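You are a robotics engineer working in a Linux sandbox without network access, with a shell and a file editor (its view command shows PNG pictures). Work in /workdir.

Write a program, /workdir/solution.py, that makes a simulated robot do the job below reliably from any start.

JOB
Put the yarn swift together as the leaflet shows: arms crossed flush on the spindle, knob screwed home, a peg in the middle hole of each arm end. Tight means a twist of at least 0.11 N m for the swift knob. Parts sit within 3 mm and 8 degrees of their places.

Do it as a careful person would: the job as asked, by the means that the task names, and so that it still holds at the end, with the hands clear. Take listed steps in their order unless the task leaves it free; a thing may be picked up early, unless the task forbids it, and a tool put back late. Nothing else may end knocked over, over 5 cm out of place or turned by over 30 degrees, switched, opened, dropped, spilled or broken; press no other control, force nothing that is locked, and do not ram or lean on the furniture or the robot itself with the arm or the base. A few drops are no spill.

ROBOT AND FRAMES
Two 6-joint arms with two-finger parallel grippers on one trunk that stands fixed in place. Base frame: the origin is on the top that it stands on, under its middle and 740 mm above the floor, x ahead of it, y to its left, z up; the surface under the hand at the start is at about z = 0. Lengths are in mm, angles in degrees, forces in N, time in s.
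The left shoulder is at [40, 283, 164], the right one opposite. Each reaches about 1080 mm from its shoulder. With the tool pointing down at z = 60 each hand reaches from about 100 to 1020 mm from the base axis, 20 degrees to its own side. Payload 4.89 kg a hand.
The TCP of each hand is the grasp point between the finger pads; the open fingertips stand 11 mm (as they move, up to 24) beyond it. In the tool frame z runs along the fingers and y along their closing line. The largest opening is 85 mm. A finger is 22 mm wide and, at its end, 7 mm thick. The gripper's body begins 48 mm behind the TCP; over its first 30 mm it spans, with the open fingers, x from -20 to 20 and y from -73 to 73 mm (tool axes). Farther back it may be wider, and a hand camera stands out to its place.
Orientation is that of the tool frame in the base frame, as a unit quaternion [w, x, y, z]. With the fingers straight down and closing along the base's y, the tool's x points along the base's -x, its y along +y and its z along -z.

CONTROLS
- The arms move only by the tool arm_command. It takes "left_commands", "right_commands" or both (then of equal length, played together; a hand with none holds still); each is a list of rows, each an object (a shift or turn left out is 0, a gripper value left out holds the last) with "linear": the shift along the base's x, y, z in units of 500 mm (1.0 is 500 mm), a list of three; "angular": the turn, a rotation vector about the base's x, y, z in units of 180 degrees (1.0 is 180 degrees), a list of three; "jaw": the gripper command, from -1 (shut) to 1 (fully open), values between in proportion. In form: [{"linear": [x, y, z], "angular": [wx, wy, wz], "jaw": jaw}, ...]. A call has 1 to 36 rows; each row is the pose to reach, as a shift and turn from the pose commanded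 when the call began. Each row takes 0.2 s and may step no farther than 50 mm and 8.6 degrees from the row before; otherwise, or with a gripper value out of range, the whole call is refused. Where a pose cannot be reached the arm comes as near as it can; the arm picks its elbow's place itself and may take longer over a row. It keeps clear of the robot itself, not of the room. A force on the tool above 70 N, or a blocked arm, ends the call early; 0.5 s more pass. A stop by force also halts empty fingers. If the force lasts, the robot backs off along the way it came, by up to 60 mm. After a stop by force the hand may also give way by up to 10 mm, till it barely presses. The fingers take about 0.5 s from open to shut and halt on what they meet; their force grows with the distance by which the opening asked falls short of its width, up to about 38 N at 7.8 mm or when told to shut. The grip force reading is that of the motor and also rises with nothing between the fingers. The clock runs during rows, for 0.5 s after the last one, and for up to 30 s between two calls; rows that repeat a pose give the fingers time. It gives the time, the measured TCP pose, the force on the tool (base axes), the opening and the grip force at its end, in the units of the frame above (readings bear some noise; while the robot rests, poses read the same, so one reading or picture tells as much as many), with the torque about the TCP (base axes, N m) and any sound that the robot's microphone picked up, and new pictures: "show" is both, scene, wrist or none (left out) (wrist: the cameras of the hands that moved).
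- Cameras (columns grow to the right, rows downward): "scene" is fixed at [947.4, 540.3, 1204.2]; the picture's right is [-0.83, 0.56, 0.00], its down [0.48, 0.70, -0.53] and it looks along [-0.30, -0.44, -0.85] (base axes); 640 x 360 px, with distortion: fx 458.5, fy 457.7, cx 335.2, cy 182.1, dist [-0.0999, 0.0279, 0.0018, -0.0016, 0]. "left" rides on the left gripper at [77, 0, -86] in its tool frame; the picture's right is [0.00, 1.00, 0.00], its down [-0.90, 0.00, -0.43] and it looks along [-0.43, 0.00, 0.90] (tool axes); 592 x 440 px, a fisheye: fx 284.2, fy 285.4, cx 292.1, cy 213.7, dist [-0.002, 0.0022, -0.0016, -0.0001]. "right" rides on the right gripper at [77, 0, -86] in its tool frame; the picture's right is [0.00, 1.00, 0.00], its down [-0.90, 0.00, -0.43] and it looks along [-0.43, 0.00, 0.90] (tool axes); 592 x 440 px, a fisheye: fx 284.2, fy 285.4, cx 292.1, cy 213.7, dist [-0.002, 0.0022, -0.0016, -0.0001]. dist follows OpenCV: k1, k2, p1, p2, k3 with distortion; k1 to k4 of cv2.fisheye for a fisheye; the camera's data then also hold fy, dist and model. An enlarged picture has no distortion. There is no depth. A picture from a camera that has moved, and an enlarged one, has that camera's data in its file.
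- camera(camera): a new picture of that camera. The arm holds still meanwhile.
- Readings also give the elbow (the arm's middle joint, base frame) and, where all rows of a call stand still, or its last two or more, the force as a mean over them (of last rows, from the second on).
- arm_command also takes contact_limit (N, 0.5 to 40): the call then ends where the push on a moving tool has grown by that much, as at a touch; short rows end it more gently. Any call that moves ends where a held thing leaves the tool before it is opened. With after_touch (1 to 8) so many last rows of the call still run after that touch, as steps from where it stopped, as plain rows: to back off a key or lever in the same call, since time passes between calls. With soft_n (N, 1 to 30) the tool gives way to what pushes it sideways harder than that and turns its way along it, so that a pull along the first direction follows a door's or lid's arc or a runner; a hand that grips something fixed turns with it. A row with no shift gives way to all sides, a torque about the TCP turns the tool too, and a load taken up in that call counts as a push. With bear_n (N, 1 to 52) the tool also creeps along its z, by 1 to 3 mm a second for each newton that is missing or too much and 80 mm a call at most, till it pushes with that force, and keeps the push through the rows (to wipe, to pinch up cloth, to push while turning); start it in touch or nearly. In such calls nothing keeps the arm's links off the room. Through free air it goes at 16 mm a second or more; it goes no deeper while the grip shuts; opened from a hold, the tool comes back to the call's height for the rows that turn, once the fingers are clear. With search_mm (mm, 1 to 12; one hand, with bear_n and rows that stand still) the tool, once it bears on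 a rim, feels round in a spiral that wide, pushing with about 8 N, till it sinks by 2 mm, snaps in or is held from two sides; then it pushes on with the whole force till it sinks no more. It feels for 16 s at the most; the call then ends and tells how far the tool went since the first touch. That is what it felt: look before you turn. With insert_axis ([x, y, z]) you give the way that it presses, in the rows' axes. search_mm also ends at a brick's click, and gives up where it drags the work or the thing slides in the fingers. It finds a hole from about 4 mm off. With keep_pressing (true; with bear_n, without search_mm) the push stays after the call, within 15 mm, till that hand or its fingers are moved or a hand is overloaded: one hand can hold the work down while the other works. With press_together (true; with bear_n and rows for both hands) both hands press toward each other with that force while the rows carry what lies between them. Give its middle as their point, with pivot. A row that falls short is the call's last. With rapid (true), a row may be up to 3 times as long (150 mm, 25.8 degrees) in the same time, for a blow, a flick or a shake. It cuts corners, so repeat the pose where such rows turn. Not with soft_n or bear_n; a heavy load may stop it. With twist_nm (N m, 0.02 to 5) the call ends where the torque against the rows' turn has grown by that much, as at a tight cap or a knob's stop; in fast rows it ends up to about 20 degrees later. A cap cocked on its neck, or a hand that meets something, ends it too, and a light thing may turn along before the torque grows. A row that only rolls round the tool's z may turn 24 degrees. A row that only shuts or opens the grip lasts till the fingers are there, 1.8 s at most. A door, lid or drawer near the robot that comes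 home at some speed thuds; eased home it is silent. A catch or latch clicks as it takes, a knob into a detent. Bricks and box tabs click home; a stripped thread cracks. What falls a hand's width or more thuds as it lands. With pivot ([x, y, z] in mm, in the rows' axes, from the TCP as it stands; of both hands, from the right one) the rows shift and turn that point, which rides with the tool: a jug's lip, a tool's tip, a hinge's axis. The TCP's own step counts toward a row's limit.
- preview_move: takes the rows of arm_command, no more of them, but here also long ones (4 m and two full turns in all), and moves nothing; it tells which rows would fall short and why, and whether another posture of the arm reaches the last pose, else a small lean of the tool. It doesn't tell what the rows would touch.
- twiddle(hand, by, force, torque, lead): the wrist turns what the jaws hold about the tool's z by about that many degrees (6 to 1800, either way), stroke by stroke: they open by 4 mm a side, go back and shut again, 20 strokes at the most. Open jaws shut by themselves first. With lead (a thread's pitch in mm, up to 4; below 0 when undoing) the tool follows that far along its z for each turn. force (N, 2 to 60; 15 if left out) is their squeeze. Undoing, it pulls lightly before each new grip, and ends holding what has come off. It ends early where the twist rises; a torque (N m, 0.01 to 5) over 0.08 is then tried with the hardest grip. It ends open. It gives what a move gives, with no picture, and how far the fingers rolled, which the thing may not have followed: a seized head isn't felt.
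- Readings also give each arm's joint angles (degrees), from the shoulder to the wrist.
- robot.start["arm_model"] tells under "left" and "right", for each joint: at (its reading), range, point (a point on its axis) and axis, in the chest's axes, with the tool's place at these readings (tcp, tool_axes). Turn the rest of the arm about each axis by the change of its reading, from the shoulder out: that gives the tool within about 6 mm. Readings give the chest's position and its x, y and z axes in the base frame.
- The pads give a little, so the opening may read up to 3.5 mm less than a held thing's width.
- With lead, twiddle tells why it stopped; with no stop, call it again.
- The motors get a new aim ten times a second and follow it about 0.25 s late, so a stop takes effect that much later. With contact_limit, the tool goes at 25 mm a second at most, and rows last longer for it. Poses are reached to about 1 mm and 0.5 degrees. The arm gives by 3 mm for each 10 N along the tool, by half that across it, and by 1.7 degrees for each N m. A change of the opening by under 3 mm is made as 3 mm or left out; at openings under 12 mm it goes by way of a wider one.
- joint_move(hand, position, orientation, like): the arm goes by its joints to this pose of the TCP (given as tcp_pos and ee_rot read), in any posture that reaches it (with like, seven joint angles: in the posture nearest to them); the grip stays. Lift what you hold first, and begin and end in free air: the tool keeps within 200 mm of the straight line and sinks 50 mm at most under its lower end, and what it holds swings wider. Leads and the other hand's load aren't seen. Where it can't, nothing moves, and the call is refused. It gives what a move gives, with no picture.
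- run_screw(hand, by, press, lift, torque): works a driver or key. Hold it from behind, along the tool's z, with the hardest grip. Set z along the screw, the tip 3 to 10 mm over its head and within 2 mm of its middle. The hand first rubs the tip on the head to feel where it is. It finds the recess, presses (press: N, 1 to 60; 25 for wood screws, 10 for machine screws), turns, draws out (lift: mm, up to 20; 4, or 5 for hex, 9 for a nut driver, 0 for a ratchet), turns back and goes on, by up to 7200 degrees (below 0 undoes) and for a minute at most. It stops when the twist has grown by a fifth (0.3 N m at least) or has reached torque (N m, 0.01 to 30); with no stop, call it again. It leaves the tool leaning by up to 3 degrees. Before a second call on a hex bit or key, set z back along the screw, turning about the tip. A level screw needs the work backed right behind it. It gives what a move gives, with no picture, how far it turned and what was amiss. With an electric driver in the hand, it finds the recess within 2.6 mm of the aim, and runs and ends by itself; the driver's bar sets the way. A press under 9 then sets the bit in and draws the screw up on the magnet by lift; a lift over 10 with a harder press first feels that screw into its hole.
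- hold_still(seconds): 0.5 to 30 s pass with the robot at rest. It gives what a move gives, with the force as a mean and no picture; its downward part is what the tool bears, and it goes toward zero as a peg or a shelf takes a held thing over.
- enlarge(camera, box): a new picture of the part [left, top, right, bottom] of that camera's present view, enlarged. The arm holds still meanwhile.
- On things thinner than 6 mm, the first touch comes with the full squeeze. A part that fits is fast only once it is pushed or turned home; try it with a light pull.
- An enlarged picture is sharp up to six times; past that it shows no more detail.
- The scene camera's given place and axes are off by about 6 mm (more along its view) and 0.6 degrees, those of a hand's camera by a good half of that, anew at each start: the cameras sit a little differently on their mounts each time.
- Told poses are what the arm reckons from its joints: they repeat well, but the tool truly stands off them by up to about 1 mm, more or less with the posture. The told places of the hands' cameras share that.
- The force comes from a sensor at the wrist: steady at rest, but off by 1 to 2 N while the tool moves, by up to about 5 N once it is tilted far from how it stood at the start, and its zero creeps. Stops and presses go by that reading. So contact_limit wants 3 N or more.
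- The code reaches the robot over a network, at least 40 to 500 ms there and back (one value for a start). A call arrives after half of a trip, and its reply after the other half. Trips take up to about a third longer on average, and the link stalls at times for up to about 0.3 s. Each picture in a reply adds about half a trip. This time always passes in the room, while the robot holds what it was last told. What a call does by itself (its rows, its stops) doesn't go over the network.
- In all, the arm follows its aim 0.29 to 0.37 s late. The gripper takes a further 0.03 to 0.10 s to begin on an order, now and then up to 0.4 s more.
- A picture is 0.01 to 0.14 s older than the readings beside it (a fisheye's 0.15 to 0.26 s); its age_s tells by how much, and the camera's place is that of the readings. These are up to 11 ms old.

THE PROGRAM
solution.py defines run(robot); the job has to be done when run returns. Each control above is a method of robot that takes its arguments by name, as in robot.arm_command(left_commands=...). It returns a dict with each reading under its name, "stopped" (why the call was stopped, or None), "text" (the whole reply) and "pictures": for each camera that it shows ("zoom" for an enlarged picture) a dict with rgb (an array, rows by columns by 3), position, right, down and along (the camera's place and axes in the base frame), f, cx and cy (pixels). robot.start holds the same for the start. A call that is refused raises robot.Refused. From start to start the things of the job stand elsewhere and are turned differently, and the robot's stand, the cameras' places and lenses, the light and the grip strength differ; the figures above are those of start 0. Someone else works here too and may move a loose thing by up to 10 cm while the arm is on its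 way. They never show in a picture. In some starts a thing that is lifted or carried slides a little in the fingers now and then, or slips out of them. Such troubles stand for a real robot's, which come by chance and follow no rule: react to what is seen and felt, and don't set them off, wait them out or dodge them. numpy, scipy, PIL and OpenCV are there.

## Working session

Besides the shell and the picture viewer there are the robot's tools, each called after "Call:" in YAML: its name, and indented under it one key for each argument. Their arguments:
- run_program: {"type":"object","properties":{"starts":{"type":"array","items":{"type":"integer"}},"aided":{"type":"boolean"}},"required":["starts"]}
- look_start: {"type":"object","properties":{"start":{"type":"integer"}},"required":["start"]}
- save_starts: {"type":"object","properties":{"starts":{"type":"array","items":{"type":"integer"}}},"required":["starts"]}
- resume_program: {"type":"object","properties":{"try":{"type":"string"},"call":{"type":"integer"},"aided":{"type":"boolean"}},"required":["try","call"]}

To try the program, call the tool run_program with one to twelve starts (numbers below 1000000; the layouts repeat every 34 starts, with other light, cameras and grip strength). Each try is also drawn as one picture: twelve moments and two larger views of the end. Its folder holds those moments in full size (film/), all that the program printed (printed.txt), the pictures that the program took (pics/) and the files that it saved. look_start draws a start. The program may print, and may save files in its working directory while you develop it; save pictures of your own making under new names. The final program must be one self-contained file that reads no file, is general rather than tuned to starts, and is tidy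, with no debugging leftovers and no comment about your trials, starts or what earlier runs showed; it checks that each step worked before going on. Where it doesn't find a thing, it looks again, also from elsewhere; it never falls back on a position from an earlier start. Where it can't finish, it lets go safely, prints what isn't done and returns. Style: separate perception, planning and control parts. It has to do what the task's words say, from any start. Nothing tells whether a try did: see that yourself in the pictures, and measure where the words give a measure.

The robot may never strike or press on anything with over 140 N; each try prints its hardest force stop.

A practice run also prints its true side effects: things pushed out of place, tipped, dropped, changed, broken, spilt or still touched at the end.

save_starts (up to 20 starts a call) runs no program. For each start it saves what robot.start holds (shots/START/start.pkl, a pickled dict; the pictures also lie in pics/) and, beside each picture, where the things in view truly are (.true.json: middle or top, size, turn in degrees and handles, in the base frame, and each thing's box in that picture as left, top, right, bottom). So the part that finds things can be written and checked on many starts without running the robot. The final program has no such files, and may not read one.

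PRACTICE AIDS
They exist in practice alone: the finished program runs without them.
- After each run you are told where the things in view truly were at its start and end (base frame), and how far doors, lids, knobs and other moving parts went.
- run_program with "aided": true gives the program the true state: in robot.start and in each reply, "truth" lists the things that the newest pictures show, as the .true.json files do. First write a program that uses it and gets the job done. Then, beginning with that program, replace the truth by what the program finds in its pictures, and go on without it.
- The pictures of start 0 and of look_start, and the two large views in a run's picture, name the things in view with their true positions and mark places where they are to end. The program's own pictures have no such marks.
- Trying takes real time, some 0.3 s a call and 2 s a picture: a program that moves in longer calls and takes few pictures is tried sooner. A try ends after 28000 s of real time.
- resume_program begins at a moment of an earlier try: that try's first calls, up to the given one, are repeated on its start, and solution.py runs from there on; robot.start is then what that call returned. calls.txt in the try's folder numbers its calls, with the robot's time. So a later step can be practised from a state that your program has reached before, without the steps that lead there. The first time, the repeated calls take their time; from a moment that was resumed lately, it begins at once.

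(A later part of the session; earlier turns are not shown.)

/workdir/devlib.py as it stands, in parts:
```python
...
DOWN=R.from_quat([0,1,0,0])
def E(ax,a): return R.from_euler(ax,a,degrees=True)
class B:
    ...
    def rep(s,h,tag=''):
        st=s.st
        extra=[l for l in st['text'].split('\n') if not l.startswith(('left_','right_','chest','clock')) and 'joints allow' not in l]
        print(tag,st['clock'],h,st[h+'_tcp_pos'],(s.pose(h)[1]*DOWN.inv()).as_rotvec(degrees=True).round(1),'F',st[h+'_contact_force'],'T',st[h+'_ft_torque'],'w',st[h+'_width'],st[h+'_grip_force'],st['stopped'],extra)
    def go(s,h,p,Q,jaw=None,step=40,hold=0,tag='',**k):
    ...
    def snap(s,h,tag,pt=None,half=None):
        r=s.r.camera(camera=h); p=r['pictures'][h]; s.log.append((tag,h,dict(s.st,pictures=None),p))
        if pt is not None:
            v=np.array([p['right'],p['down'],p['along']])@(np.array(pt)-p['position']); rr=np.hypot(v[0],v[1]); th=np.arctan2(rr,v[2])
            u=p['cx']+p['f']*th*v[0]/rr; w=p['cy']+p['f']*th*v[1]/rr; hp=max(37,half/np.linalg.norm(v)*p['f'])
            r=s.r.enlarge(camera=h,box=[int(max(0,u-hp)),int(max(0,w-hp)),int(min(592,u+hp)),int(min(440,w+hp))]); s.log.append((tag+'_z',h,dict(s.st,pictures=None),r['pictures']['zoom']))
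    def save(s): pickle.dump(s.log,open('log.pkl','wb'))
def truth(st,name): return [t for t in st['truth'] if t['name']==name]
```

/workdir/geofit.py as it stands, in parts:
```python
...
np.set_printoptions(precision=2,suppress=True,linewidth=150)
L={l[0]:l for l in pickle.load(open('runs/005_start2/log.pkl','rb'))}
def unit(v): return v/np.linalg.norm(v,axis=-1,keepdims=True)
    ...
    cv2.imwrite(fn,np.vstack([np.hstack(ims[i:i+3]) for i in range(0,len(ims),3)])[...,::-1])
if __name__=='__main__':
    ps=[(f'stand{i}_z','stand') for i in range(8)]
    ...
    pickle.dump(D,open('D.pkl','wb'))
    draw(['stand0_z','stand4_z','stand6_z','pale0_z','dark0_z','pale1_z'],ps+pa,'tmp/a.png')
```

Call:
run_program:
  starts: [2]
  aided: true

```text
start 2: the program ran to its end; ended at 66 s after 54 calls; force stops 0; side effects: sw stand is still touched; picture: runs/006_start2/film.png
truly, at the start (base frame, mm): swift stand middle [457.0, -5.0, 31.0], turned -25.0 degrees; pale arm middle [486.0, -290.0, 27.0], turned -179.0 degrees; dark arm middle [488.0, -360.0, 27.0], turned -179.0 degrees; swift peg middle [432.0, 215.0, 55.0], turned 91.0 degrees; swift peg middle [430.0, 295.0, 55.0], turned 91.0 degrees; swift peg middle [507.0, 217.0, 55.0], turned 91.0 degrees; swift peg middle [505.0, 297.0, 55.0], turned 91.0 degrees; swift knob middle [578.0, 326.0, 30.0], turned -17.0 degrees; swift peg board middle [506.0, 257.0, 9.0], turned 91.0 degrees; swift arm board middle [487.0, -325.0, 9.0], turned 91.0 degrees; swift leaflet middle [179.0, -32.0, 133.0], turned 85.0 degrees
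truly, at the end (base frame, mm): swift stand middle [457.0, -5.0, 31.0], turned -25.0 degrees; pale arm middle [457.0, -5.0, 41.0], turned 156.0 degrees; dark arm middle [457.0, -5.0, 41.0], turned -115.0 degrees; swift peg middle [432.0, 215.0, 55.0], turned 91.0 degrees; swift peg middle [430.0, 295.0, 55.0], turned 91.0 degrees; swift peg middle [507.0, 217.0, 55.0], turned 91.0 degrees; swift peg middle [505.0, 297.0, 55.0], turned 91.0 degrees; swift knob middle [567.0, 252.0, 30.0], turned -13.0 degrees; swift arm board middle [487.0, -325.0, 9.0], turned 91.0 degrees; swift leaflet middle [199.0, -32.0, 133.0], turned 90.0 degrees; swift peg board middle [506.0, 257.0, 9.0], turned 91.0 degrees
 31.7 None []
lift 32.4 right [517.4, -359.2, 114.9] [0.1 0.  0.6] F [0.6, -0.4, -1.5] T [0.05, 0.06, -0.01] w 28.0 32.2 None []
 36.1 right [469.3, 23.1, 128.5] [ 0.5  0.  64.6] F [0.3, -0.8, -0.5] T [0.15, 0.03, -0.01] w 28.0 32.0 None []
 37.6 right [469.1, 22.1, 94.1] [ 0.5  0.  64.5] F [0.3, 0.1, -0.1] T [0.01, 0.01, 0.02] w 28.0 32.0 None []
down 40.2 right [469.2, 22.2, 81.3] [ 0.5  0.  64.5] F [0.3, -0.1, -0.1] T [-0.01, 0.02, 0.0] w 28.0 32.1 stopped in row 6 (right hand): the force on the tool changed by as much as was asked; the commanded pose now lies on the row's line, as far along as the tool got ["stopped in row 6 (right hand): the force on the tool changed by as much as was asked; the commanded pose now lies on the row's line, as far along as the tool got"]
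open 42.4 right [469.3, 22.3, 81.6] [ 0.5  0.  64.5] F [0.1, 0.1, 0.6] T [-0.02, 0.02, -0.01] w 41.9 0.0 None []
 44.2 right [469.2, 22.2, 182.0] [ 0.5  0.  64.5] F [-0.1, 0.3, -0.6] T [-0.04, -0.01, -0.01] w 42.4 0.1 None []
[{'name': 'dark arm', 'centre': [457.0, -5.0, 56.0], 'size': [360.0, 28.0, 18.0], 'yaw': -115.0, 'tilt': 16, 'foot_top_z': [37.0, 75.0]}]
 48.0 right [499.9, -299.5, 250.6] [-0.2  0.1  0.3] F [0.3, -0.3, -0.2] T [0.06, 0.03, 0.0] w 42.4 0.0 None []
 50.5 left [577.5, 325.8, 176.9] [  0.    0.2 -59.9] F [-0.1, 0.2, 0.3] T [-0.04, -0.02, 0.01] w 55.2 0.1 None []
 53.0 left [577.7, 326.0, 46.6] [  0.    0.1 -59.7] F [-0.3, 0.3, 0.1] T [-0.05, -0.04, 0.0] w 55.2 0.0 None []
shut 54.7 left [577.7, 326.1, 46.6] [  0.    0.1 -59.7] F [-0.2, 0.2, 0.2] T [-0.02, -0.02, 0.0] w 0.0 25.8 None []
 57.2 left [577.5, 325.8, 156.9] [  0.    0.1 -59.7] F [0.0, 0.3, -0.5] T [-0.05, -0.02, -0.02] w 0.0 25.5 None []
 60.6 left [456.5, -5.9, 158.7] [0.  0.1 0.1] F [-0.3, 0.5, 0.0] T [-0.07, -0.03, 0.01] w 0.0 25.6 None []
 62.3 left [456.8, -5.5, 99.1] [-0.1  0.3  0.2] F [-0.2, 0.2, 0.3] T [-0.03, -0.03, 0.01] w 0.0 25.4 None []
down 65.1 left [456.2, -5.0, 84.7] [-0.1  0.3  0.2] F [0.0, 0.1, 1.0] T [-0.04, -0.02, 0.01] w 0.0 26.1 stopped in row 7 (left hand): the force on the tool changed by as much as was asked; the commanded pose now lies on the row's line, as far along as the tool got ["stopped in row 7 (left hand): the force on the tool changed by as much as was asked; the commanded pose now lies on the row's line, as far along as the tool got"]
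[{'name': 'swift knob', 'centre': [567.0, 252.0, 30.0], 'size': [33.0, 33.0, 23.0], 'yaw': -13.0, 'tilt': 0, 'foot_top_z': [18.0, 41.0]}]
```

```bash
cd /workdir; cut -c1-170 runs/006_start2/printed.txt | head -19; cat > mont.py <<'E'
import pickle,sys,numpy as np,cv2
def mont(ims,cols=3,size=500,fn='tmp/a.png'):
    o=[]
    for name,im in ims:
        s=size/max(im.shape[:2]); im=cv2.resize(im,None,fx=s,fy=s,interpolation=cv2.INTER_AREA); c=np.zeros((size,size,3),'u1'); c[:im.shape[0],:im.shape[1]]=im[:size,:size]
        cv2.putText(c,name,(4,14),0,.5,(255,255,0),1,cv2.LINE_AA); o.append(c)
    while len(o)%cols: o.append(o[0]*0)
    cv2.imwrite(fn,np.vstack([np.hstack(o[i:i+cols]) for i in range(0,len(o),cols)])[...,::-1])
if __name__=='__main__':
    L={l[0]:l for l in pickle.load(open(sys.argv[1]+'/log.pkl','rb'))}
    mont([(n,L[n][3]['rgb']) for n in sys.argv[2:]])
E
python3 mont.py runs/006_start2 "heldpale arm" "overpale arm_z" "inpale arm_z" "indark arm" "donedark arm_z" heldknob
```

```text
 1.6 left [519.6, 350.0, 300.0] [-0.2  0.2  0.2] F [-0.2, -0.2, 0.0] T [0.03, -0.05, 0.0] w 85.1 0.0 None []
 4.3 right [516.0, -289.5, 124.4] [ 0.1 -0.1  1. ] F [0.2, 0.4, 0.3] T [-0.06, 0.04, 0.0] w 51.2 0.1 None []
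 6.5 right [516.5, -289.5, 44.3] [ 0.1 -0.1  1. ] F [-0.4, -0.1, 0.6] T [0.01, -0.06, 0.02] w 51.2 0.0 None []
shut 8.0 right [516.1, -289.2, 44.8] [ 0.  -0.2  1. ] F [0.2, 0.1, 0.1] T [0.02, -0.15, 0.04] w 28.0 31.6 None []
lift 10.1 right [516.0, -289.1, 114.5] [ 0.1 -0.2  1. ] F [0.6, -0.2, -1.5] T [0.02, 0.04, -0.01] w 28.0 31.6 None []
 13.3 right [484.2, -17.3, 128.5] [  0.    0.2 -24.8] F [0.3, -0.6, -0.8] T [0.09, 0.0, 0.0] w 28.0 32.0 None []
 14.8 right [484.3, -17.5, 94.5] [ -0.1   0.1 -24.8] F [0.2, 0.2, 0.2] T [-0.03, 0.01, 0.0] w 28.0 32.0 None []
down 18.4 right [484.5, -17.8, 62.6] [ -0.1   0.2 -24.7] F [0.3, -0.2, -1.2] T [0.0, 0.02, 0.0] w 28.0 32.0 stopped in row 10 (right hand): the force on the tool changed 
open 20.5 right [484.4, -17.8, 62.6] [ -0.1   0.2 -24.7] F [0.2, -0.1, 0.0] T [0.01, 0.02, -0.01] w 42.4 0.0 None []
 22.4 right [484.0, -17.8, 162.5] [  0.1   0.  -25.1] F [0.2, -0.4, -0.4] T [0.05, 0.04, -0.02] w 42.4 0.0 None []
[{'name': 'pale arm', 'centre': [457.0, -5.0, 41.0], 'size': [360.0, 28.0, 18.0], 'yaw': 155.0, 'tilt': 0, 'foot_top_z': [32.0, 50.0]}]
 26.5 right [517.4, -359.4, 124.7] [0.1 0.  0.6] F [0.2, 0.0, 0.5] T [0.0, 0.03, 0.0] w 51.2 0.0 None []
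 28.8 right [517.7, -359.2, 44.5] [0.1 0.1 0.6] F [0.8, -0.3, 0.9] T [0.04, 0.12, 0.01] w 51.2 0.0 None []
shut 30.3 right [517.7, -359.2, 44.8] [0.1 0.  0.6] F [0.1, 0.1, 1.8] T [0.0, 0.07, 0.02] w 28.0 31.7 None []
lift 32.4 right [517.4, -359.2, 114.9] [0.1 0.  0.6] F [0.6, -0.4, -1.5] T [0.05, 0.06, -0.01] w 28.0 32.2 None []
 36.1 right [469.3, 23.1, 128.5] [ 0.5  0.  64.6] F [0.3, -0.8, -0.5] T [0.15, 0.03, -0.01] w 28.0 32.0 None []
 37.6 right [469.1, 22.1, 94.1] [ 0.5  0.  64.5] F [0.3, 0.1, -0.1] T [0.01, 0.01, 0.02] w 28.0 32.0 None []
down 40.2 right [469.2, 22.2, 81.3] [ 0.5  0.  64.5] F [0.3, -0.1, -0.1] T [-0.01, 0.02, 0.0] w 28.0 32.1 stopped in row 6 (right hand): the force on the tool changed by 
open 42.4 right [469.3, 22.3, 81.6] [ 0.5  0.  64.5] F [0.1, 0.1, 0.6] T [-0.02, 0.02, -0.01] w 41.9 0.0 None []
```

View /workdir/tmp/a.png

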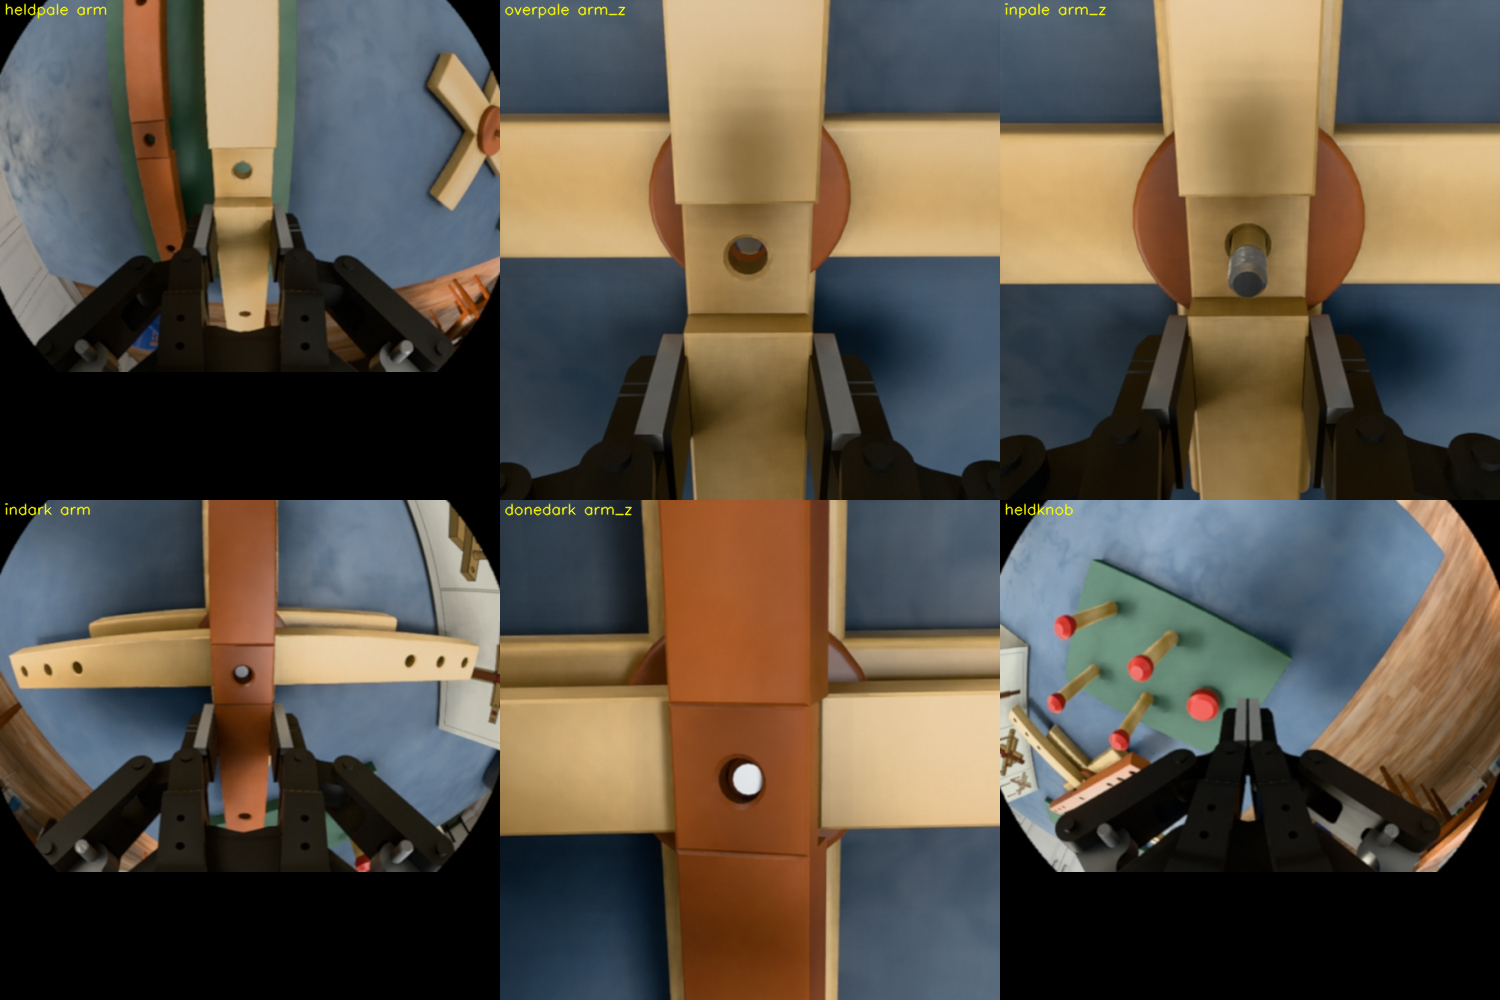

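```bash
cd /workdir; sed -n 36,46p runs/006_start2/calls.txt | tr '\n' ';'; sed -i "s/st\['stopped'\],extra)/bool(st['stopped']),[e[:230] for e in extra if 'as much as was asked' not in e])/" devlib.py
cat devlib.py > solution.py; cat >> solution.py <<'E'
def run(robot):
    b=B(robot)
    def t(n): return truth(robot.camera(camera='scene'),n)
    S=np.array([457,-5.])
    print(t('dark arm'))
    K=np.array(t('swift knob')[0]['centre']); g=np.array([K[0],K[1],24+23.]); Q=E('z',180-150)*DOWN
    Q=E('z',-90)*DOWN
    b.go('left',g+[0,0,110],Q,jaw=0.3,hold=2)
    K=np.array(truth(robot.camera(camera='left'),'swift knob')[0]['centre']); g=np.array([K[0],K[1],24+23.]);print(K)
    b.go('left',g+[0,0,110],Q,hold=1)
    b.go('left',g,Q,step=20,hold=1); b.go('left',g,Q,jaw=-1,hold=1,tag='shut')
    b.go('left',g+[0,0,110],Q,step=20,hold=2); b.snap('left','heldknob',K+[0,0,110],25)
    Q=DOWN; g=np.array([S[0],S[1],50+6+23.])
    b.go('left',g+[0,0,80],Q); b.go('left',g+[0,0,20],Q,hold=2); b.snap('left','overknob',[S[0],S[1],70],35)
    for z in (13,11,10,9,8,7): b.go('left',g+[0,0,z],Q,hold=2,tag='z%d'%z)
    b.snap('left','onknob',[S[0],S[1],65],35)
    print(t('swift knob'))
    b.save()
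E
```

```text
36 44.2 s arm_command;37 44.5 s camera;38 44.8 s enlarge;39 45.1 s camera;40 48.0 s arm_command;41 50.5 s arm_command;42 53.0 s arm_command;43 54.7 s arm_command;44 57.2 s arm_command;45 57.4 s camera;46 57.8 s enlarge;
```

Call:
resume_program:
  try: "006_start2"
  call: 39
  aided: true

```text
start 2: the program ran to its end; ended at 73 s after 23 calls; force stops 0; side effects: none; picture: runs/007_start2/film.png
truly, at the start (base frame, mm): swift stand middle [457.0, -5.0, 31.0], turned -25.0 degrees; pale arm middle [486.0, -290.0, 27.0], turned -179.0 degrees; dark arm middle [488.0, -360.0, 27.0], turned -179.0 degrees; swift peg middle [432.0, 215.0, 55.0], turned 91.0 degrees; swift peg middle [430.0, 295.0, 55.0], turned 91.0 degrees; swift peg middle [507.0, 217.0, 55.0], turned 91.0 degrees; swift peg middle [505.0, 297.0, 55.0], turned 91.0 degrees; swift knob middle [578.0, 326.0, 30.0], turned -17.0 degrees; swift peg board middle [506.0, 257.0, 9.0], turned 91.0 degrees; swift arm board middle [487.0, -325.0, 9.0], turned 91.0 degrees; swift leaflet middle [179.0, -32.0, 133.0], turned 85.0 degrees
truly, at the end (base frame, mm): swift stand middle [457.0, -5.0, 31.0], turned -25.0 degrees; pale arm middle [457.0, -5.0, 41.0], turned 155.0 degrees; dark arm middle [457.0, -5.0, 56.0], turned -115.0 degrees; swift peg middle [432.0, 215.0, 55.0], turned 91.0 degrees; swift peg middle [430.0, 295.0, 55.0], turned 91.0 degrees; swift peg middle [507.0, 217.0, 55.0], turned 91.0 degrees; swift peg middle [505.0, 297.0, 55.0], turned 91.0 degrees; swift knob middle [567.0, 252.0, 30.0], turned -13.0 degrees; swift peg board middle [506.0, 257.0, 9.0], turned 91.0 degrees; swift leaflet middle [199.0, -32.0, 133.0],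 turned 90.0 degrees; swift arm board middle [487.0, -325.0, 9.0], turned 91.0 degrees
[{'name': 'dark arm', 'centre': [457.0, -5.0, 56.0], 'size': [360.0, 28.0, 18.0], 'yaw': -115.0, 'tilt': 16, 'foot_top_z': [37.0, 75.0]}]
 49.6 left [578.2, 326.1, 157.1] [ -0.1   0.  -89.8] F [-0.3, 0.1, 0.5] T [-0.03, -0.03, 0.0] w 55.2 0.1 False []
[578. 326.  30.]
 51.3 left [578.2, 326.1, 157.1] [ -0.1   0.  -89.7] F [-0.2, 0.1, 0.5] T [-0.02, -0.02, 0.0] w 55.2 0.1 False []
 53.6 left [577.4, 325.8, 47.0] [ -0.3   0.  -89.7] F [0.1, 0.2, 0.3] T [-0.03, 0.0, 0.01] w 55.2 0.0 False []
shut 55.2 left [577.4, 325.8, 47.1] [ -0.3   0.1 -90.1] F [0.1, 0.0, 0.5] T [-0.01, -0.01, 0.0] w 0.0 26.0 False []
 57.7 left [577.8, 326.0, 157.1] [ -0.1  -0.1 -90.2] F [0.0, -0.1, -0.4] T [0.02, 0.0, 0.0] w 0.0 25.7 False []
 61.1 left [496.6, 103.0, 158.7] [ -1.2   0.  -29. ] F [2.2, 8.7, -0.1] T [-0.92, 0.27, -0.04] w 0.0 25.7 False ['left hand out of reach, approached as far as the arm can: row 9 (row 9: the arm would meet the other arm; short by 26.0 mm and 7.0 degrees)']
 62.2 left [496.8, 102.7, 149.5] [ -1.6   0.  -29. ] F [2.7, 7.5, 5.0] T [-0.98, 0.37, 0.0] w 0.0 25.5 False ['left hand out of reach, approached as far as the arm can: row 1 (row 1: the arm would meet the other arm; short by 19.0 mm and 0.0 degrees)']
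z13 64.0 left [497.3, 102.1, 148.6] [ -1.7   0.  -29. ] F [2.3, 8.1, 4.8] T [-1.07, 0.31, -0.01] w 0.0 25.3 False ['left hand out of reach, approached as far as the arm can: row 1 (row 1: the arm would meet the other arm; short by 6.0 mm and 0.0 degrees)']
z11 65.5 left [497.3, 102.1, 148.5] [ -1.7   0.  -29. ] F [2.5, 8.1, 5.1] T [-1.07, 0.34, 0.0] w 0.0 25.7 False []
z10 67.0 left [497.3, 102.1, 148.5] [ -1.7   0.  -29. ] F [2.4, 8.2, 4.8] T [-1.08, 0.32, -0.01] w 0.0 25.5 False []
z9 68.5 left [497.3, 102.1, 148.5] [ -1.7   0.  -29. ] F [2.4, 8.1, 4.7] T [-1.07, 0.34, -0.01] w 0.0 25.9 False []
z8 69.9 left [497.3, 102.1, 148.5] [ -1.7   0.  -29. ] F [2.3, 8.2, 4.9] T [-1.09, 0.31, -0.02] w 0.0 25.8 False []
z7 71.4 left [497.3, 102.1, 148.5] [ -1.7   0.  -29. ] F [2.6, 8.0, 4.8] T [-1.06, 0.35, 0.0] w 0.0 26.1 False []
[{'name': 'swift knob', 'centre': [567.0, 252.0, 30.0], 'size': [33.0, 33.0, 23.0], 'yaw': -13.0, 'tilt': 0, 'foot_top_z': [18.0, 41.0]}]
```

```bash
cd /workdir
cat devlib.py > solution.py; cat >> solution.py <<'E'
def run(robot):
    b=B(robot)
    def t(n): return truth(robot.camera(camera='scene'),n)
    S=np.array([457,-5.])
    b.go('left',[457,-5,170],DOWN,jaw=0.3)
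    K=np.array([567,252,30]); g=np.array([K[0],K[1],24+23.]); Q=E('z',-90)*DOWN
    b.go('left',g+[0,0,110],Q,jaw=0.3,hold=2)
    b.go('left',g+[0,0,30],Q,hold=2); b.snap('left','preknob',K,35)
    b.go('left',g,Q,step=20,hold=1); b.go('left',g,Q,jaw=-1,hold=1,tag='shut')
    b.go('left',g+[0,0,110],Q,step=20,hold=2); b.snap('left','heldknob',K+[0,0,110],25)
    Q=DOWN; g=np.array([S[0],S[1],50+6+23.])
    b.go('left',g+[0,0,80],Q); b.go('left',g+[0,0,20],Q,hold=2); b.snap('left','overknob',[S[0],S[1],70],35)
    for z in (13,11,10,9,8,7): b.go('left',g+[0,0,z],Q,hold=2,tag='z%d'%z)
    b.snap('left','onknob',[S[0],S[1],65],35)
    print(t('swift knob'))
    b.save()
E
```

```text
(no output)
```

Call:
resume_program:
  try: "006_start2"
  call: 54
  aided: true

```text
start 2: the program ran to its end; ended at 96 s after 23 calls; force stops 0; side effects: sw knob is still touched; picture: runs/008_start2/film.png
truly, at the start (base frame, mm): swift stand middle [457.0, -5.0, 31.0], turned -25.0 degrees; pale arm middle [486.0, -290.0, 27.0], turned -179.0 degrees; dark arm middle [488.0, -360.0, 27.0], turned -179.0 degrees; swift peg middle [432.0, 215.0, 55.0], turned 91.0 degrees; swift peg middle [430.0, 295.0, 55.0], turned 91.0 degrees; swift peg middle [507.0, 217.0, 55.0], turned 91.0 degrees; swift peg middle [505.0, 297.0, 55.0], turned 91.0 degrees; swift knob middle [578.0, 326.0, 30.0], turned -17.0 degrees; swift peg board middle [506.0, 257.0, 9.0], turned 91.0 degrees; swift arm board middle [487.0, -325.0, 9.0], turned 91.0 degrees; swift leaflet middle [179.0, -32.0, 133.0], turned 85.0 degrees
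truly, at the end (base frame, mm): swift stand middle [457.0, -6.0, 31.0], turned -25.0 degrees; pale arm middle [457.0, -6.0, 41.0], turned 156.0 degrees; dark arm middle [457.0, -6.0, 41.0], turned -115.0 degrees; swift peg middle [432.0, 215.0, 55.0], turned 91.0 degrees; swift peg middle [430.0, 295.0, 55.0], turned 91.0 degrees; swift peg middle [507.0, 217.0, 55.0], turned 91.0 degrees; swift peg middle [505.0, 297.0, 55.0], turned 91.0 degrees; swift knob middle [457.0, -6.0, 70.0], turned 77.0 degrees; swift arm board middle [487.0, -325.0, 9.0], turned 91.0 degrees; swift leaflet middle [199.0, -32.0, 133.0], turned 90.0 degrees; swift peg board middle [506.0, 257.0, 9.0], turned 91.0 degrees
 67.6 left [457.1, -5.0, 170.0] [ 0.2 -0.2  0.2] F [-0.1, 0.2, -0.3] T [-0.03, -0.02, 0.0] w 55.2 0.0 False []
 71.3 left [567.6, 252.1, 157.4] [ -0.1  -0.1 -90.2] F [-0.3, -0.2, -0.1] T [0.03, -0.08, 0.0] w 55.2 0.1 False []
 73.0 left [567.4, 252.0, 77.4] [ -0.1  -0.1 -90. ] F [-0.1, 0.5, 0.3] T [-0.06, -0.02, 0.0] w 55.2 0.0 False []
 75.2 left [567.5, 251.9, 47.2] [ -0.1  -0.1 -90. ] F [0.0, 0.0, 0.2] T [-0.02, -0.01, 0.01] w 55.2 0.0 False []
shut 77.3 left [567.5, 251.9, 47.2] [ -0.1  -0.1 -90. ] F [0.1, -0.1, 0.2] T [0.02, 0.01, 0.01] w 32.8 31.9 False []
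 79.8 left [567.3, 252.0, 157.1] [ -0.1  -0.1 -90. ] F [-0.3, 0.1, -0.4] T [-0.01, -0.03, -0.01] w 32.8 32.0 False []
 83.8 left [457.0, -4.9, 159.0] [ 0.2  0.1 -0.1] F [0.0, 0.2, -0.2] T [-0.04, 0.0, 0.0] w 32.8 31.3 False []
 85.5 left [457.4, -5.1, 99.2] [ 0.1 -0.2 -0.1] F [-0.1, 0.1, 0.0] T [-0.02, -0.01, -0.01] w 32.8 31.2 False []
z13 87.7 left [457.3, -5.1, 91.9] [ 0.1 -0.2 -0.1] F [-0.2, 0.3, 0.0] T [-0.05, -0.03, 0.01] w 32.8 31.8 False []
z11 89.2 left [457.3, -4.9, 90.6] [ 0.2 -0.2 -0.1] F [-0.9, 0.8, 2.0] T [0.02, -0.04, 0.0] w 32.8 31.4 False []
z10 90.7 left [457.2, -4.6, 88.9] [ 0.1 -0.2 -0.1] F [-0.3, 0.4, -0.1] T [-0.05, -0.05, 0.01] w 32.8 31.6 False []
z9 92.1 left [457.2, -4.8, 87.9] [ 0.1 -0.2 -0.1] F [-0.5, -0.2, 0.4] T [-0.05, -0.03, 0.01] w 32.8 32.1 False []
z8 93.6 left [457.2, -4.9, 87.9] [ 0.1 -0.2 -0.1] F [-0.9, 0.3, 2.9] T [-0.02, -0.02, 0.01] w 32.8 32.0 False []
z7 95.1 left [457.2, -4.9, 87.9] [ 0.1 -0.2 -0.1] F [-1.4, 0.6, 5.2] T [0.0, 0.0, 0.02] w 32.8 31.8 False []
[{'name': 'swift knob', 'centre': [457.0, -6.0, 70.0], 'size': [33.0, 33.0, 23.0], 'yaw': 77.0, 'tilt': 0, 'foot_top_z': [59.0, 82.0]}]
```

```bash
cd /workdir; cat devlib.py > solution.py; cat >> solution.py <<'E'
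def run(robot):
    b=B(robot)
    def t():
        r=robot.camera(camera='scene'); print([(x['name'],x['centre'],x['yaw'],x['tilt']) for x in r['truth'] if x['name'] in('swift knob','swift stand','pale arm','dark arm')])
    for i in range(5):
        b.st=robot.twiddle(hand='left',by=720,lead=1.25,force=15,torque=0.15); b.rep('left','tw'); print(b.st['left_joint angles'],[k for k in b.st if not k.startswith(('left','right'))]); t()
        b.snap('left',f'tw{i}',[457,-5,65],35)
    b.save()
E
```

```text
(no output)
```

Call:
resume_program:
  try: "008_start2"
  call: 77
  aided: true

```text
start 2: the program ran to its end; ended at 283 s after 20 calls; force stops 0; side effects: none; picture: runs/009_start2/film.png
truly, at the start (base frame, mm): swift stand middle [457.0, -5.0, 31.0], turned -25.0 degrees; pale arm middle [486.0, -290.0, 27.0], turned -179.0 degrees; dark arm middle [488.0, -360.0, 27.0], turned -179.0 degrees; swift peg middle [432.0, 215.0, 55.0], turned 91.0 degrees; swift peg middle [430.0, 295.0, 55.0], turned 91.0 degrees; swift peg middle [507.0, 217.0, 55.0], turned 91.0 degrees; swift peg middle [505.0, 297.0, 55.0], turned 91.0 degrees; swift knob middle [578.0, 326.0, 30.0], turned -17.0 degrees; swift peg board middle [506.0, 257.0, 9.0], turned 91.0 degrees; swift arm board middle [487.0, -325.0, 9.0], turned 91.0 degrees; swift leaflet middle [179.0, -32.0, 133.0], turned 85.0 degrees
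truly, at the end (base frame, mm): swift stand middle [455.0, -5.0, 31.0], turned -29.0 degrees; pale arm middle [455.0, -5.0, 41.0], turned 152.0 degrees; dark arm middle [454.0, -5.0, 41.0], turned -118.0 degrees; swift peg middle [432.0, 215.0, 55.0], turned 91.0 degrees; swift peg middle [430.0, 295.0, 55.0], turned 91.0 degrees; swift peg middle [507.0, 217.0, 55.0], turned 91.0 degrees; swift peg middle [505.0, 297.0, 55.0], turned 91.0 degrees; swift knob middle [455.0, -5.0, 63.0], turned 77.0 degrees; swift arm board middle [487.0, -325.0, 9.0], turned 91.0 degrees; swift leaflet middle [199.0, -32.0, 133.0], turned 90.0 degrees; swift peg board middle [506.0, 257.0, 9.0], turned 91.0 degrees
.3, 125.4, 89.8, -146.1] ['stopped', 'text', 'clock', 'chest position', 'chest axes', 'fingers rolled', 'strokes', 'truth', 'pictures']
[('swift stand', [457.0, -5.0, 31.0], -26.0, 0), ('pale arm', [457.0, -6.0, 41.0], 155.0, 0), ('dark arm', [457.0, -5.0, 41.0], -116.0, 0), ('swift knob', [457.0, -5.0, 68.0], 80.0, 0)]
tw 193.0 left [455.8, -4.2, 88.2] [  -1.8    0.5 -179.4] F [0.0, 0.3, -0.1] T [-0.04, -0.01, 0.0] w 48.3 0.1 False ['fingers rolled: 720.0', 'strokes: 5']
[33.5, 20.8, 0.0, 105.0, 124.8, 89.6, -145.9] ['stopped', 'text', 'clock', 'chest position', 'chest axes', 'fingers rolled', 'strokes', 'truth', 'pictures']
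[('swift stand', [456.0, -5.0, 31.0], -26.0, 0), ('pale arm', [456.0, -5.0, 41.0], 155.0, 0), ('dark arm', [456.0, -5.0, 41.0], -116.0, 0), ('swift knob', [456.0, -5.0, 65.0], 80.0, 0)]
tw 255.2 left [455.2, -4.8, 86.8] [  -0.8    1.  -117.1] F [0.1, 0.0, -0.1] T [0.01, 0.01, 0.0] w 48.3 0.1 True ['fingers rolled: 666.0', 'strokes: 6', 'stopped: the twist at the wrist rose to the torque asked for']
[33.6, 20.9, 0.0, 105.1, 124.9, 89.6, -83.5] ['stopped', 'text', 'clock', 'chest position', 'chest axes', 'fingers rolled', 'strokes', 'truth', 'pictures']
[('swift stand', [455.0, -5.0, 31.0], -26.0, 0), ('pale arm', [455.0, -5.0, 41.0], 155.0, 0), ('dark arm', [455.0, -5.0, 41.0], -116.0, 0), ('swift knob', [455.0, -5.0, 63.0], 82.0, 0)]
tw 268.4 left [454.9, -4.6, 87.2] [  -1.     0.8 -118.7] F [-0.3, 0.3, -0.2] T [-0.04, -0.02, -0.01] w 48.3 0.0 True ['fingers rolled: 0.0', 'strokes: 2', 'stopped: the twist at the wrist rose to the torque asked for']
[33.6, 20.8, 0.0, 105.2, 125.1, 89.6, -85.1] ['stopped', 'text', 'clock', 'chest position', 'chest axes', 'fingers rolled', 'strokes', 'truth', 'pictures']
[('swift stand', [455.0, -5.0, 31.0], -26.0, 0), ('pale arm', [455.0, -5.0, 41.0], 155.0, 0), ('dark arm', [455.0, -5.0, 41.0], -116.0, 0), ('swift knob', [455.0, -5.0, 63.0], 79.0, 0)]
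tw 282.0 left [454.8, -4.2, 87.7] [  -0.8    0.7 -120.3] F [-0.1, 0.2, -0.2] T [-0.04, -0.01, -0.01] w 48.3 0.1 True ['fingers rolled: 0.0', 'strokes: 2', 'stopped: the twist at the wrist rose to the torque asked for']
[33.6, 20.7, 0.0, 105.4, 125.2, 89.7, -86.6] ['stopped', 'text', 'clock', 'chest position', 'chest axes', 'fingers rolled', 'strokes', 'truth', 'pictures']
[('swift stand', [455.0, -5.0, 31.0], -29.0, 0), ('pale arm', [455.0, -5.0, 41.0], 152.0, 0), ('dark arm', [454.0, -5.0, 41.0], -118.0, 0), ('swift knob', [455.0, -5.0, 63.0], 77.0, 0)]
```

```bash
cd /workdir; head -3 runs/009_start2/printed.txt | cut -c1-250; python3 - <<'E'
import pickle
from mont import mont
A={l[0]:l[3]['rgb'] for r in('008','009') for l in pickle.load(open(f'runs/{r}_start2/log.pkl','rb'))}
mont([(n,A[n]) for n in ['preknob','heldknob_z','overknob_z','onknob_z','tw2','tw4_z']])
E
```

```text
tw 139.4 left [456.7, -4.8, 90.1] [  -0.5    0.  -179.7] F [-0.3, 0.4, -0.3] T [-0.06, -0.05, 0.01] w 48.3 0.0 False ['fingers rolled: 720.0', 'strokes: 5']
[33.5, 20.5, 0.0, 105.3, 125.4, 89.8, -146.1] ['stopped', 'text', 'clock', 'chest position', 'chest axes', 'fingers rolled', 'strokes', 'truth', 'pictures']
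[('swift stand', [457.0, -5.0, 31.0], -26.0, 0), ('pale arm', [457.0, -6.0, 41.0], 155.0, 0), ('dark arm', [457.0, -5.0, 41.0], -116.0, 0), ('swift knob', [457.0, -5.0, 68.0], 80.0, 0)]
```

View /workdir/tmp/a.png

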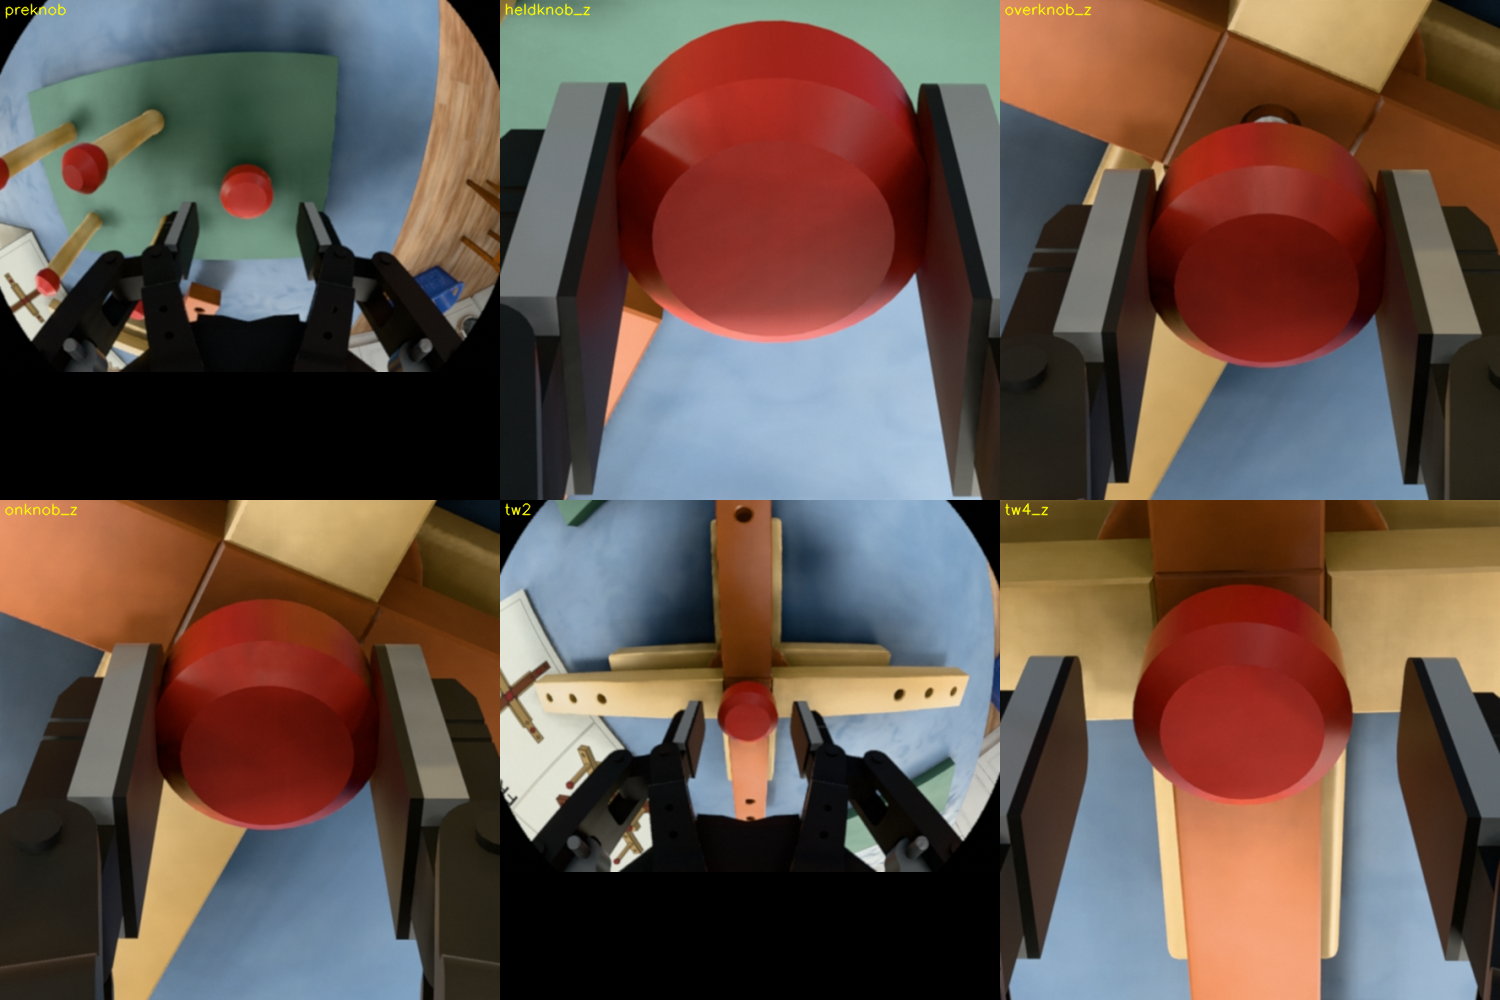

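```bash
cd /workdir; cat devlib.py > solution.py; cat >> solution.py <<'E'
def run(robot):
    b=B(robot)
    def t():
        r=robot.camera(camera='scene'); print([(x['name'][-5:],x['centre'],x['yaw'],x['tilt']) for x in r['truth'] if x['name'] in('swift knob','swift stand','pale arm','dark arm')]); return r
    g=np.array([455,-5,80.]); Q=E('z',-20)*DOWN
    b.go('left',g+[0,0,10],Q); b.go('left',g,Q,hold=2); b.go('left',g,Q,jaw=-1,hold=1,tag='shut')
    for i in range(1,7): b.go('left',g,E('z',-2*i)*Q,hold=3,tag='turn')
    t()
    b.go('left',g+[0,0,-4],E('z',-12)*Q,hold=3,tag='press')
    for i in range(7,13): b.go('left',g+[0,0,-4],E('z',-2*i)*Q,hold=3,tag='turn')
    t()
    b.go('left',g,E('z',-24)*Q,jaw=.3,hold=2); b.go('left',g+[0,0,120],DOWN,hold=1); r=t()
    S=np.array(truth(r,'pale arm')[0]['centre']); a=truth(r,'pale arm')[0]['yaw']
    for k,(G,zt) in enumerate((([507,217],80+24),([505,297],48+24))):
        g=np.array([*G,zt]); Q=E('z',0)*DOWN
        b.go('left',g*[1,1,0]+[0,0,200],Q,jaw=0); b.go('left',g*[1,1,0]+[0,0,140],Q,hold=2); b.snap('left',f'prepeg{k}',[*G,70],50)
        b.go('left',g,Q,step=15,hold=1); b.go('left',g,Q,jaw=-1,hold=2,tag='shut')
        for z in (2,5,10): b.go('left',g+[0,0,z],Q,hold=2,tag='pull')
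        b.go('left',g+[0,0,110],Q,hold=2); b.snap('left',f'heldpeg{k}',[*G,160],50)
        Hh=S+E('z',a+180*k).apply([135,0,0]); h=np.array([Hh[0],Hh[1],zt-6+50])
        b.go('left',h+[0,0,66],Q); b.go('left',h+[0,0,5],Q,hold=2); b.snap('left',f'overpeg{k}',[Hh[0],Hh[1],60],30)
        for z in (0,-2,-4,-7,-10,-12,-13,-14): b.go('left',h+[0,0,z],Q,hold=2,tag=f'z{z}')
        b.snap('left',f'inpeg{k}',[Hh[0],Hh[1],60],30)
        b.go('left',h+[0,0,-14],Q,jaw=0,hold=2); b.go('left',h+[0,0,70],Q,hold=1)
        print([(x['centre'],x['tilt']) for x in truth(t(),'swift peg')])
    b.save()
E
```

```text
(no output)
```

Call:
resume_program:
  try: "009_start2"
  call: 97
  aided: true

```text
start 2: the program ran to its end; ended at 391 s after 79 calls; force stops 0; side effects: none; picture: runs/010_start2/film.png
truly, at the start (base frame, mm): swift stand middle [457.0, -5.0, 31.0], turned -25.0 degrees; pale arm middle [486.0, -290.0, 27.0], turned -179.0 degrees; dark arm middle [488.0, -360.0, 27.0], turned -179.0 degrees; swift peg middle [432.0, 215.0, 55.0], turned 91.0 degrees; swift peg middle [430.0, 295.0, 55.0], turned 91.0 degrees; swift peg middle [507.0, 217.0, 55.0], turned 91.0 degrees; swift peg middle [505.0, 297.0, 55.0], turned 91.0 degrees; swift knob middle [578.0, 326.0, 30.0], turned -17.0 degrees; swift peg board middle [506.0, 257.0, 9.0], turned 91.0 degrees; swift arm board middle [487.0, -325.0, 9.0], turned 91.0 degrees; swift leaflet middle [179.0, -32.0, 133.0], turned 85.0 degrees
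truly, at the end (base frame, mm): swift stand middle [454.0, -5.0, 31.0], turned -29.0 degrees; pale arm middle [454.0, -5.0, 41.0], turned 151.0 degrees; dark arm middle [454.0, -5.0, 41.0], turned -118.0 degrees; swift peg middle [432.0, 215.0, 55.0], turned 91.0 degrees; swift peg middle [430.0, 295.0, 55.0], turned 91.0 degrees; swift peg middle [337.0, 59.0, 89.0], turned 90.0 degrees; swift peg middle [571.0, -68.0, 91.0], turned 91.0 degrees; swift knob middle [454.0, -5.0, 63.0], turned 72.0 degrees; swift arm board middle [487.0, -325.0, 9.0], turned 91.0 degrees; swift peg board middle [506.0, 257.0, 9.0], turned 91.0 degrees; swift leaflet middle [199.0, -32.0, 133.0], turned 90.0 degrees
1.9 0.0 False []
 356.8 left [505.0, 297.1, 139.8] [ 0.  -0.1  0.1] F [-0.3, 0.0, 0.0] T [0.0, -0.07, 0.0] w 41.9 0.0 False []
 359.6 left [505.1, 297.0, 71.9] [ 0.  -0.1  0.1] F [-0.6, 0.1, 0.2] T [-0.02, -0.09, 0.0] w 41.9 0.2 False []
shut 361.2 left [505.0, 296.9, 71.8] [-0.1 -0.1  0.1] F [-0.4, 0.4, 0.1] T [-0.07, -0.06, 0.0] w 16.3 31.0 False []
pull 362.7 left [505.0, 297.0, 73.7] [-0.1 -0.1  0.1] F [-0.5, 0.1, -0.1] T [-0.02, -0.07, -0.01] w 16.3 30.2 False []
pull 364.2 left [505.3, 297.0, 76.7] [-0.1 -0.1  0.1] F [-0.5, 0.1, -0.4] T [-0.01, -0.06, -0.02] w 16.3 30.9 False []
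pull 365.7 left [505.0, 297.1, 82.0] [-0.1 -0.1  0.1] F [-0.5, 0.2, -0.3] T [-0.02, -0.08, -0.01] w 16.3 30.7 False []
 367.6 left [505.1, 296.8, 182.1] [-0.1 -0.1  0.1] F [-0.6, 0.1, -0.6] T [-0.02, -0.07, 0.0] w 16.3 31.0 False []
 371.3 left [572.8, -68.5, 181.9] [ 0.1 -0.1  0.1] F [-0.8, 0.8, -0.3] T [-0.13, -0.11, -0.01] w 16.3 30.9 False []
 373.0 left [572.6, -68.5, 121.1] [ 0.1 -0.1  0.1] F [-0.2, 0.4, 0.2] T [-0.05, -0.04, -0.01] w 16.3 30.8 False []
z0 375.2 left [572.7, -68.4, 115.9] [ 0.1 -0.1  0.1] F [-0.1, 0.1, 0.1] T [-0.01, -0.01, 0.01] w 16.3 31.3 False []
z-2 376.7 left [572.7, -68.6, 114.1] [ 0.1 -0.1  0.1] F [-0.4, 0.3, -0.1] T [-0.02, -0.05, 0.01] w 16.3 31.0 False []
z-4 378.2 left [572.7, -68.6, 112.2] [ 0.1 -0.2  0.1] F [0.1, 0.0, 0.9] T [-0.04, -0.07, -0.01] w 16.3 31.0 False []
z-7 379.6 left [573.0, -68.7, 109.3] [ 0.  -0.2  0.1] F [0.7, -0.2, 0.8] T [-0.05, -0.06, 0.0] w 16.3 30.4 False []
z-10 381.1 left [572.9, -68.6, 107.1] [ 0.  -0.2  0.1] F [0.5, -0.2, 2.4] T [-0.06, -0.09, 0.01] w 16.3 30.7 False []
z-12 382.6 left [573.1, -68.7, 104.5] [ 0.1 -0.2  0.1] F [-0.1, 0.0, 2.6] T [-0.03, -0.09, 0.01] w 16.3 31.3 False []
z-13 384.1 left [573.1, -68.7, 104.2] [ 0.1 -0.1  0.1] F [-0.3, 0.2, 2.6] T [-0.05, -0.09, 0.0] w 16.3 30.4 False []
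z-14 385.6 left [573.0, -68.9, 102.9] [ 0.1 -0.1  0.1] F [-0.2, 0.4, 2.5] T [-0.06, -0.04, 0.01] w 16.3 30.4 False []
 388.4 left [573.5, -68.0, 101.8] [ 0.1 -0.1  0.1] F [-0.3, 0.4, -0.1] T [-0.06, -0.05, 0.01] w 42.4 0.0 False []
 390.1 left [573.8, -68.0, 186.6] [ 0.1 -0.2  0.1] F [-0.6, 0.3, -0.4] T [-0.04, -0.09, -0.01] w 42.4 0.1 False []
[('stand', [454.0, -5.0, 31.0], -29.0, 0), ('e arm', [454.0, -5.0, 41.0], 151.0, 0), ('k arm', [454.0, -5.0, 41.0], -118.0, 0), (' knob', [454.0, -5.0, 63.0], 72.0, 0)]
[([432.0, 215.0, 55.0], 0), ([430.0, 295.0, 55.0], 0), ([337.0, 59.0, 89.0], 2), ([571.0, -68.0, 91.0], 2)]
```

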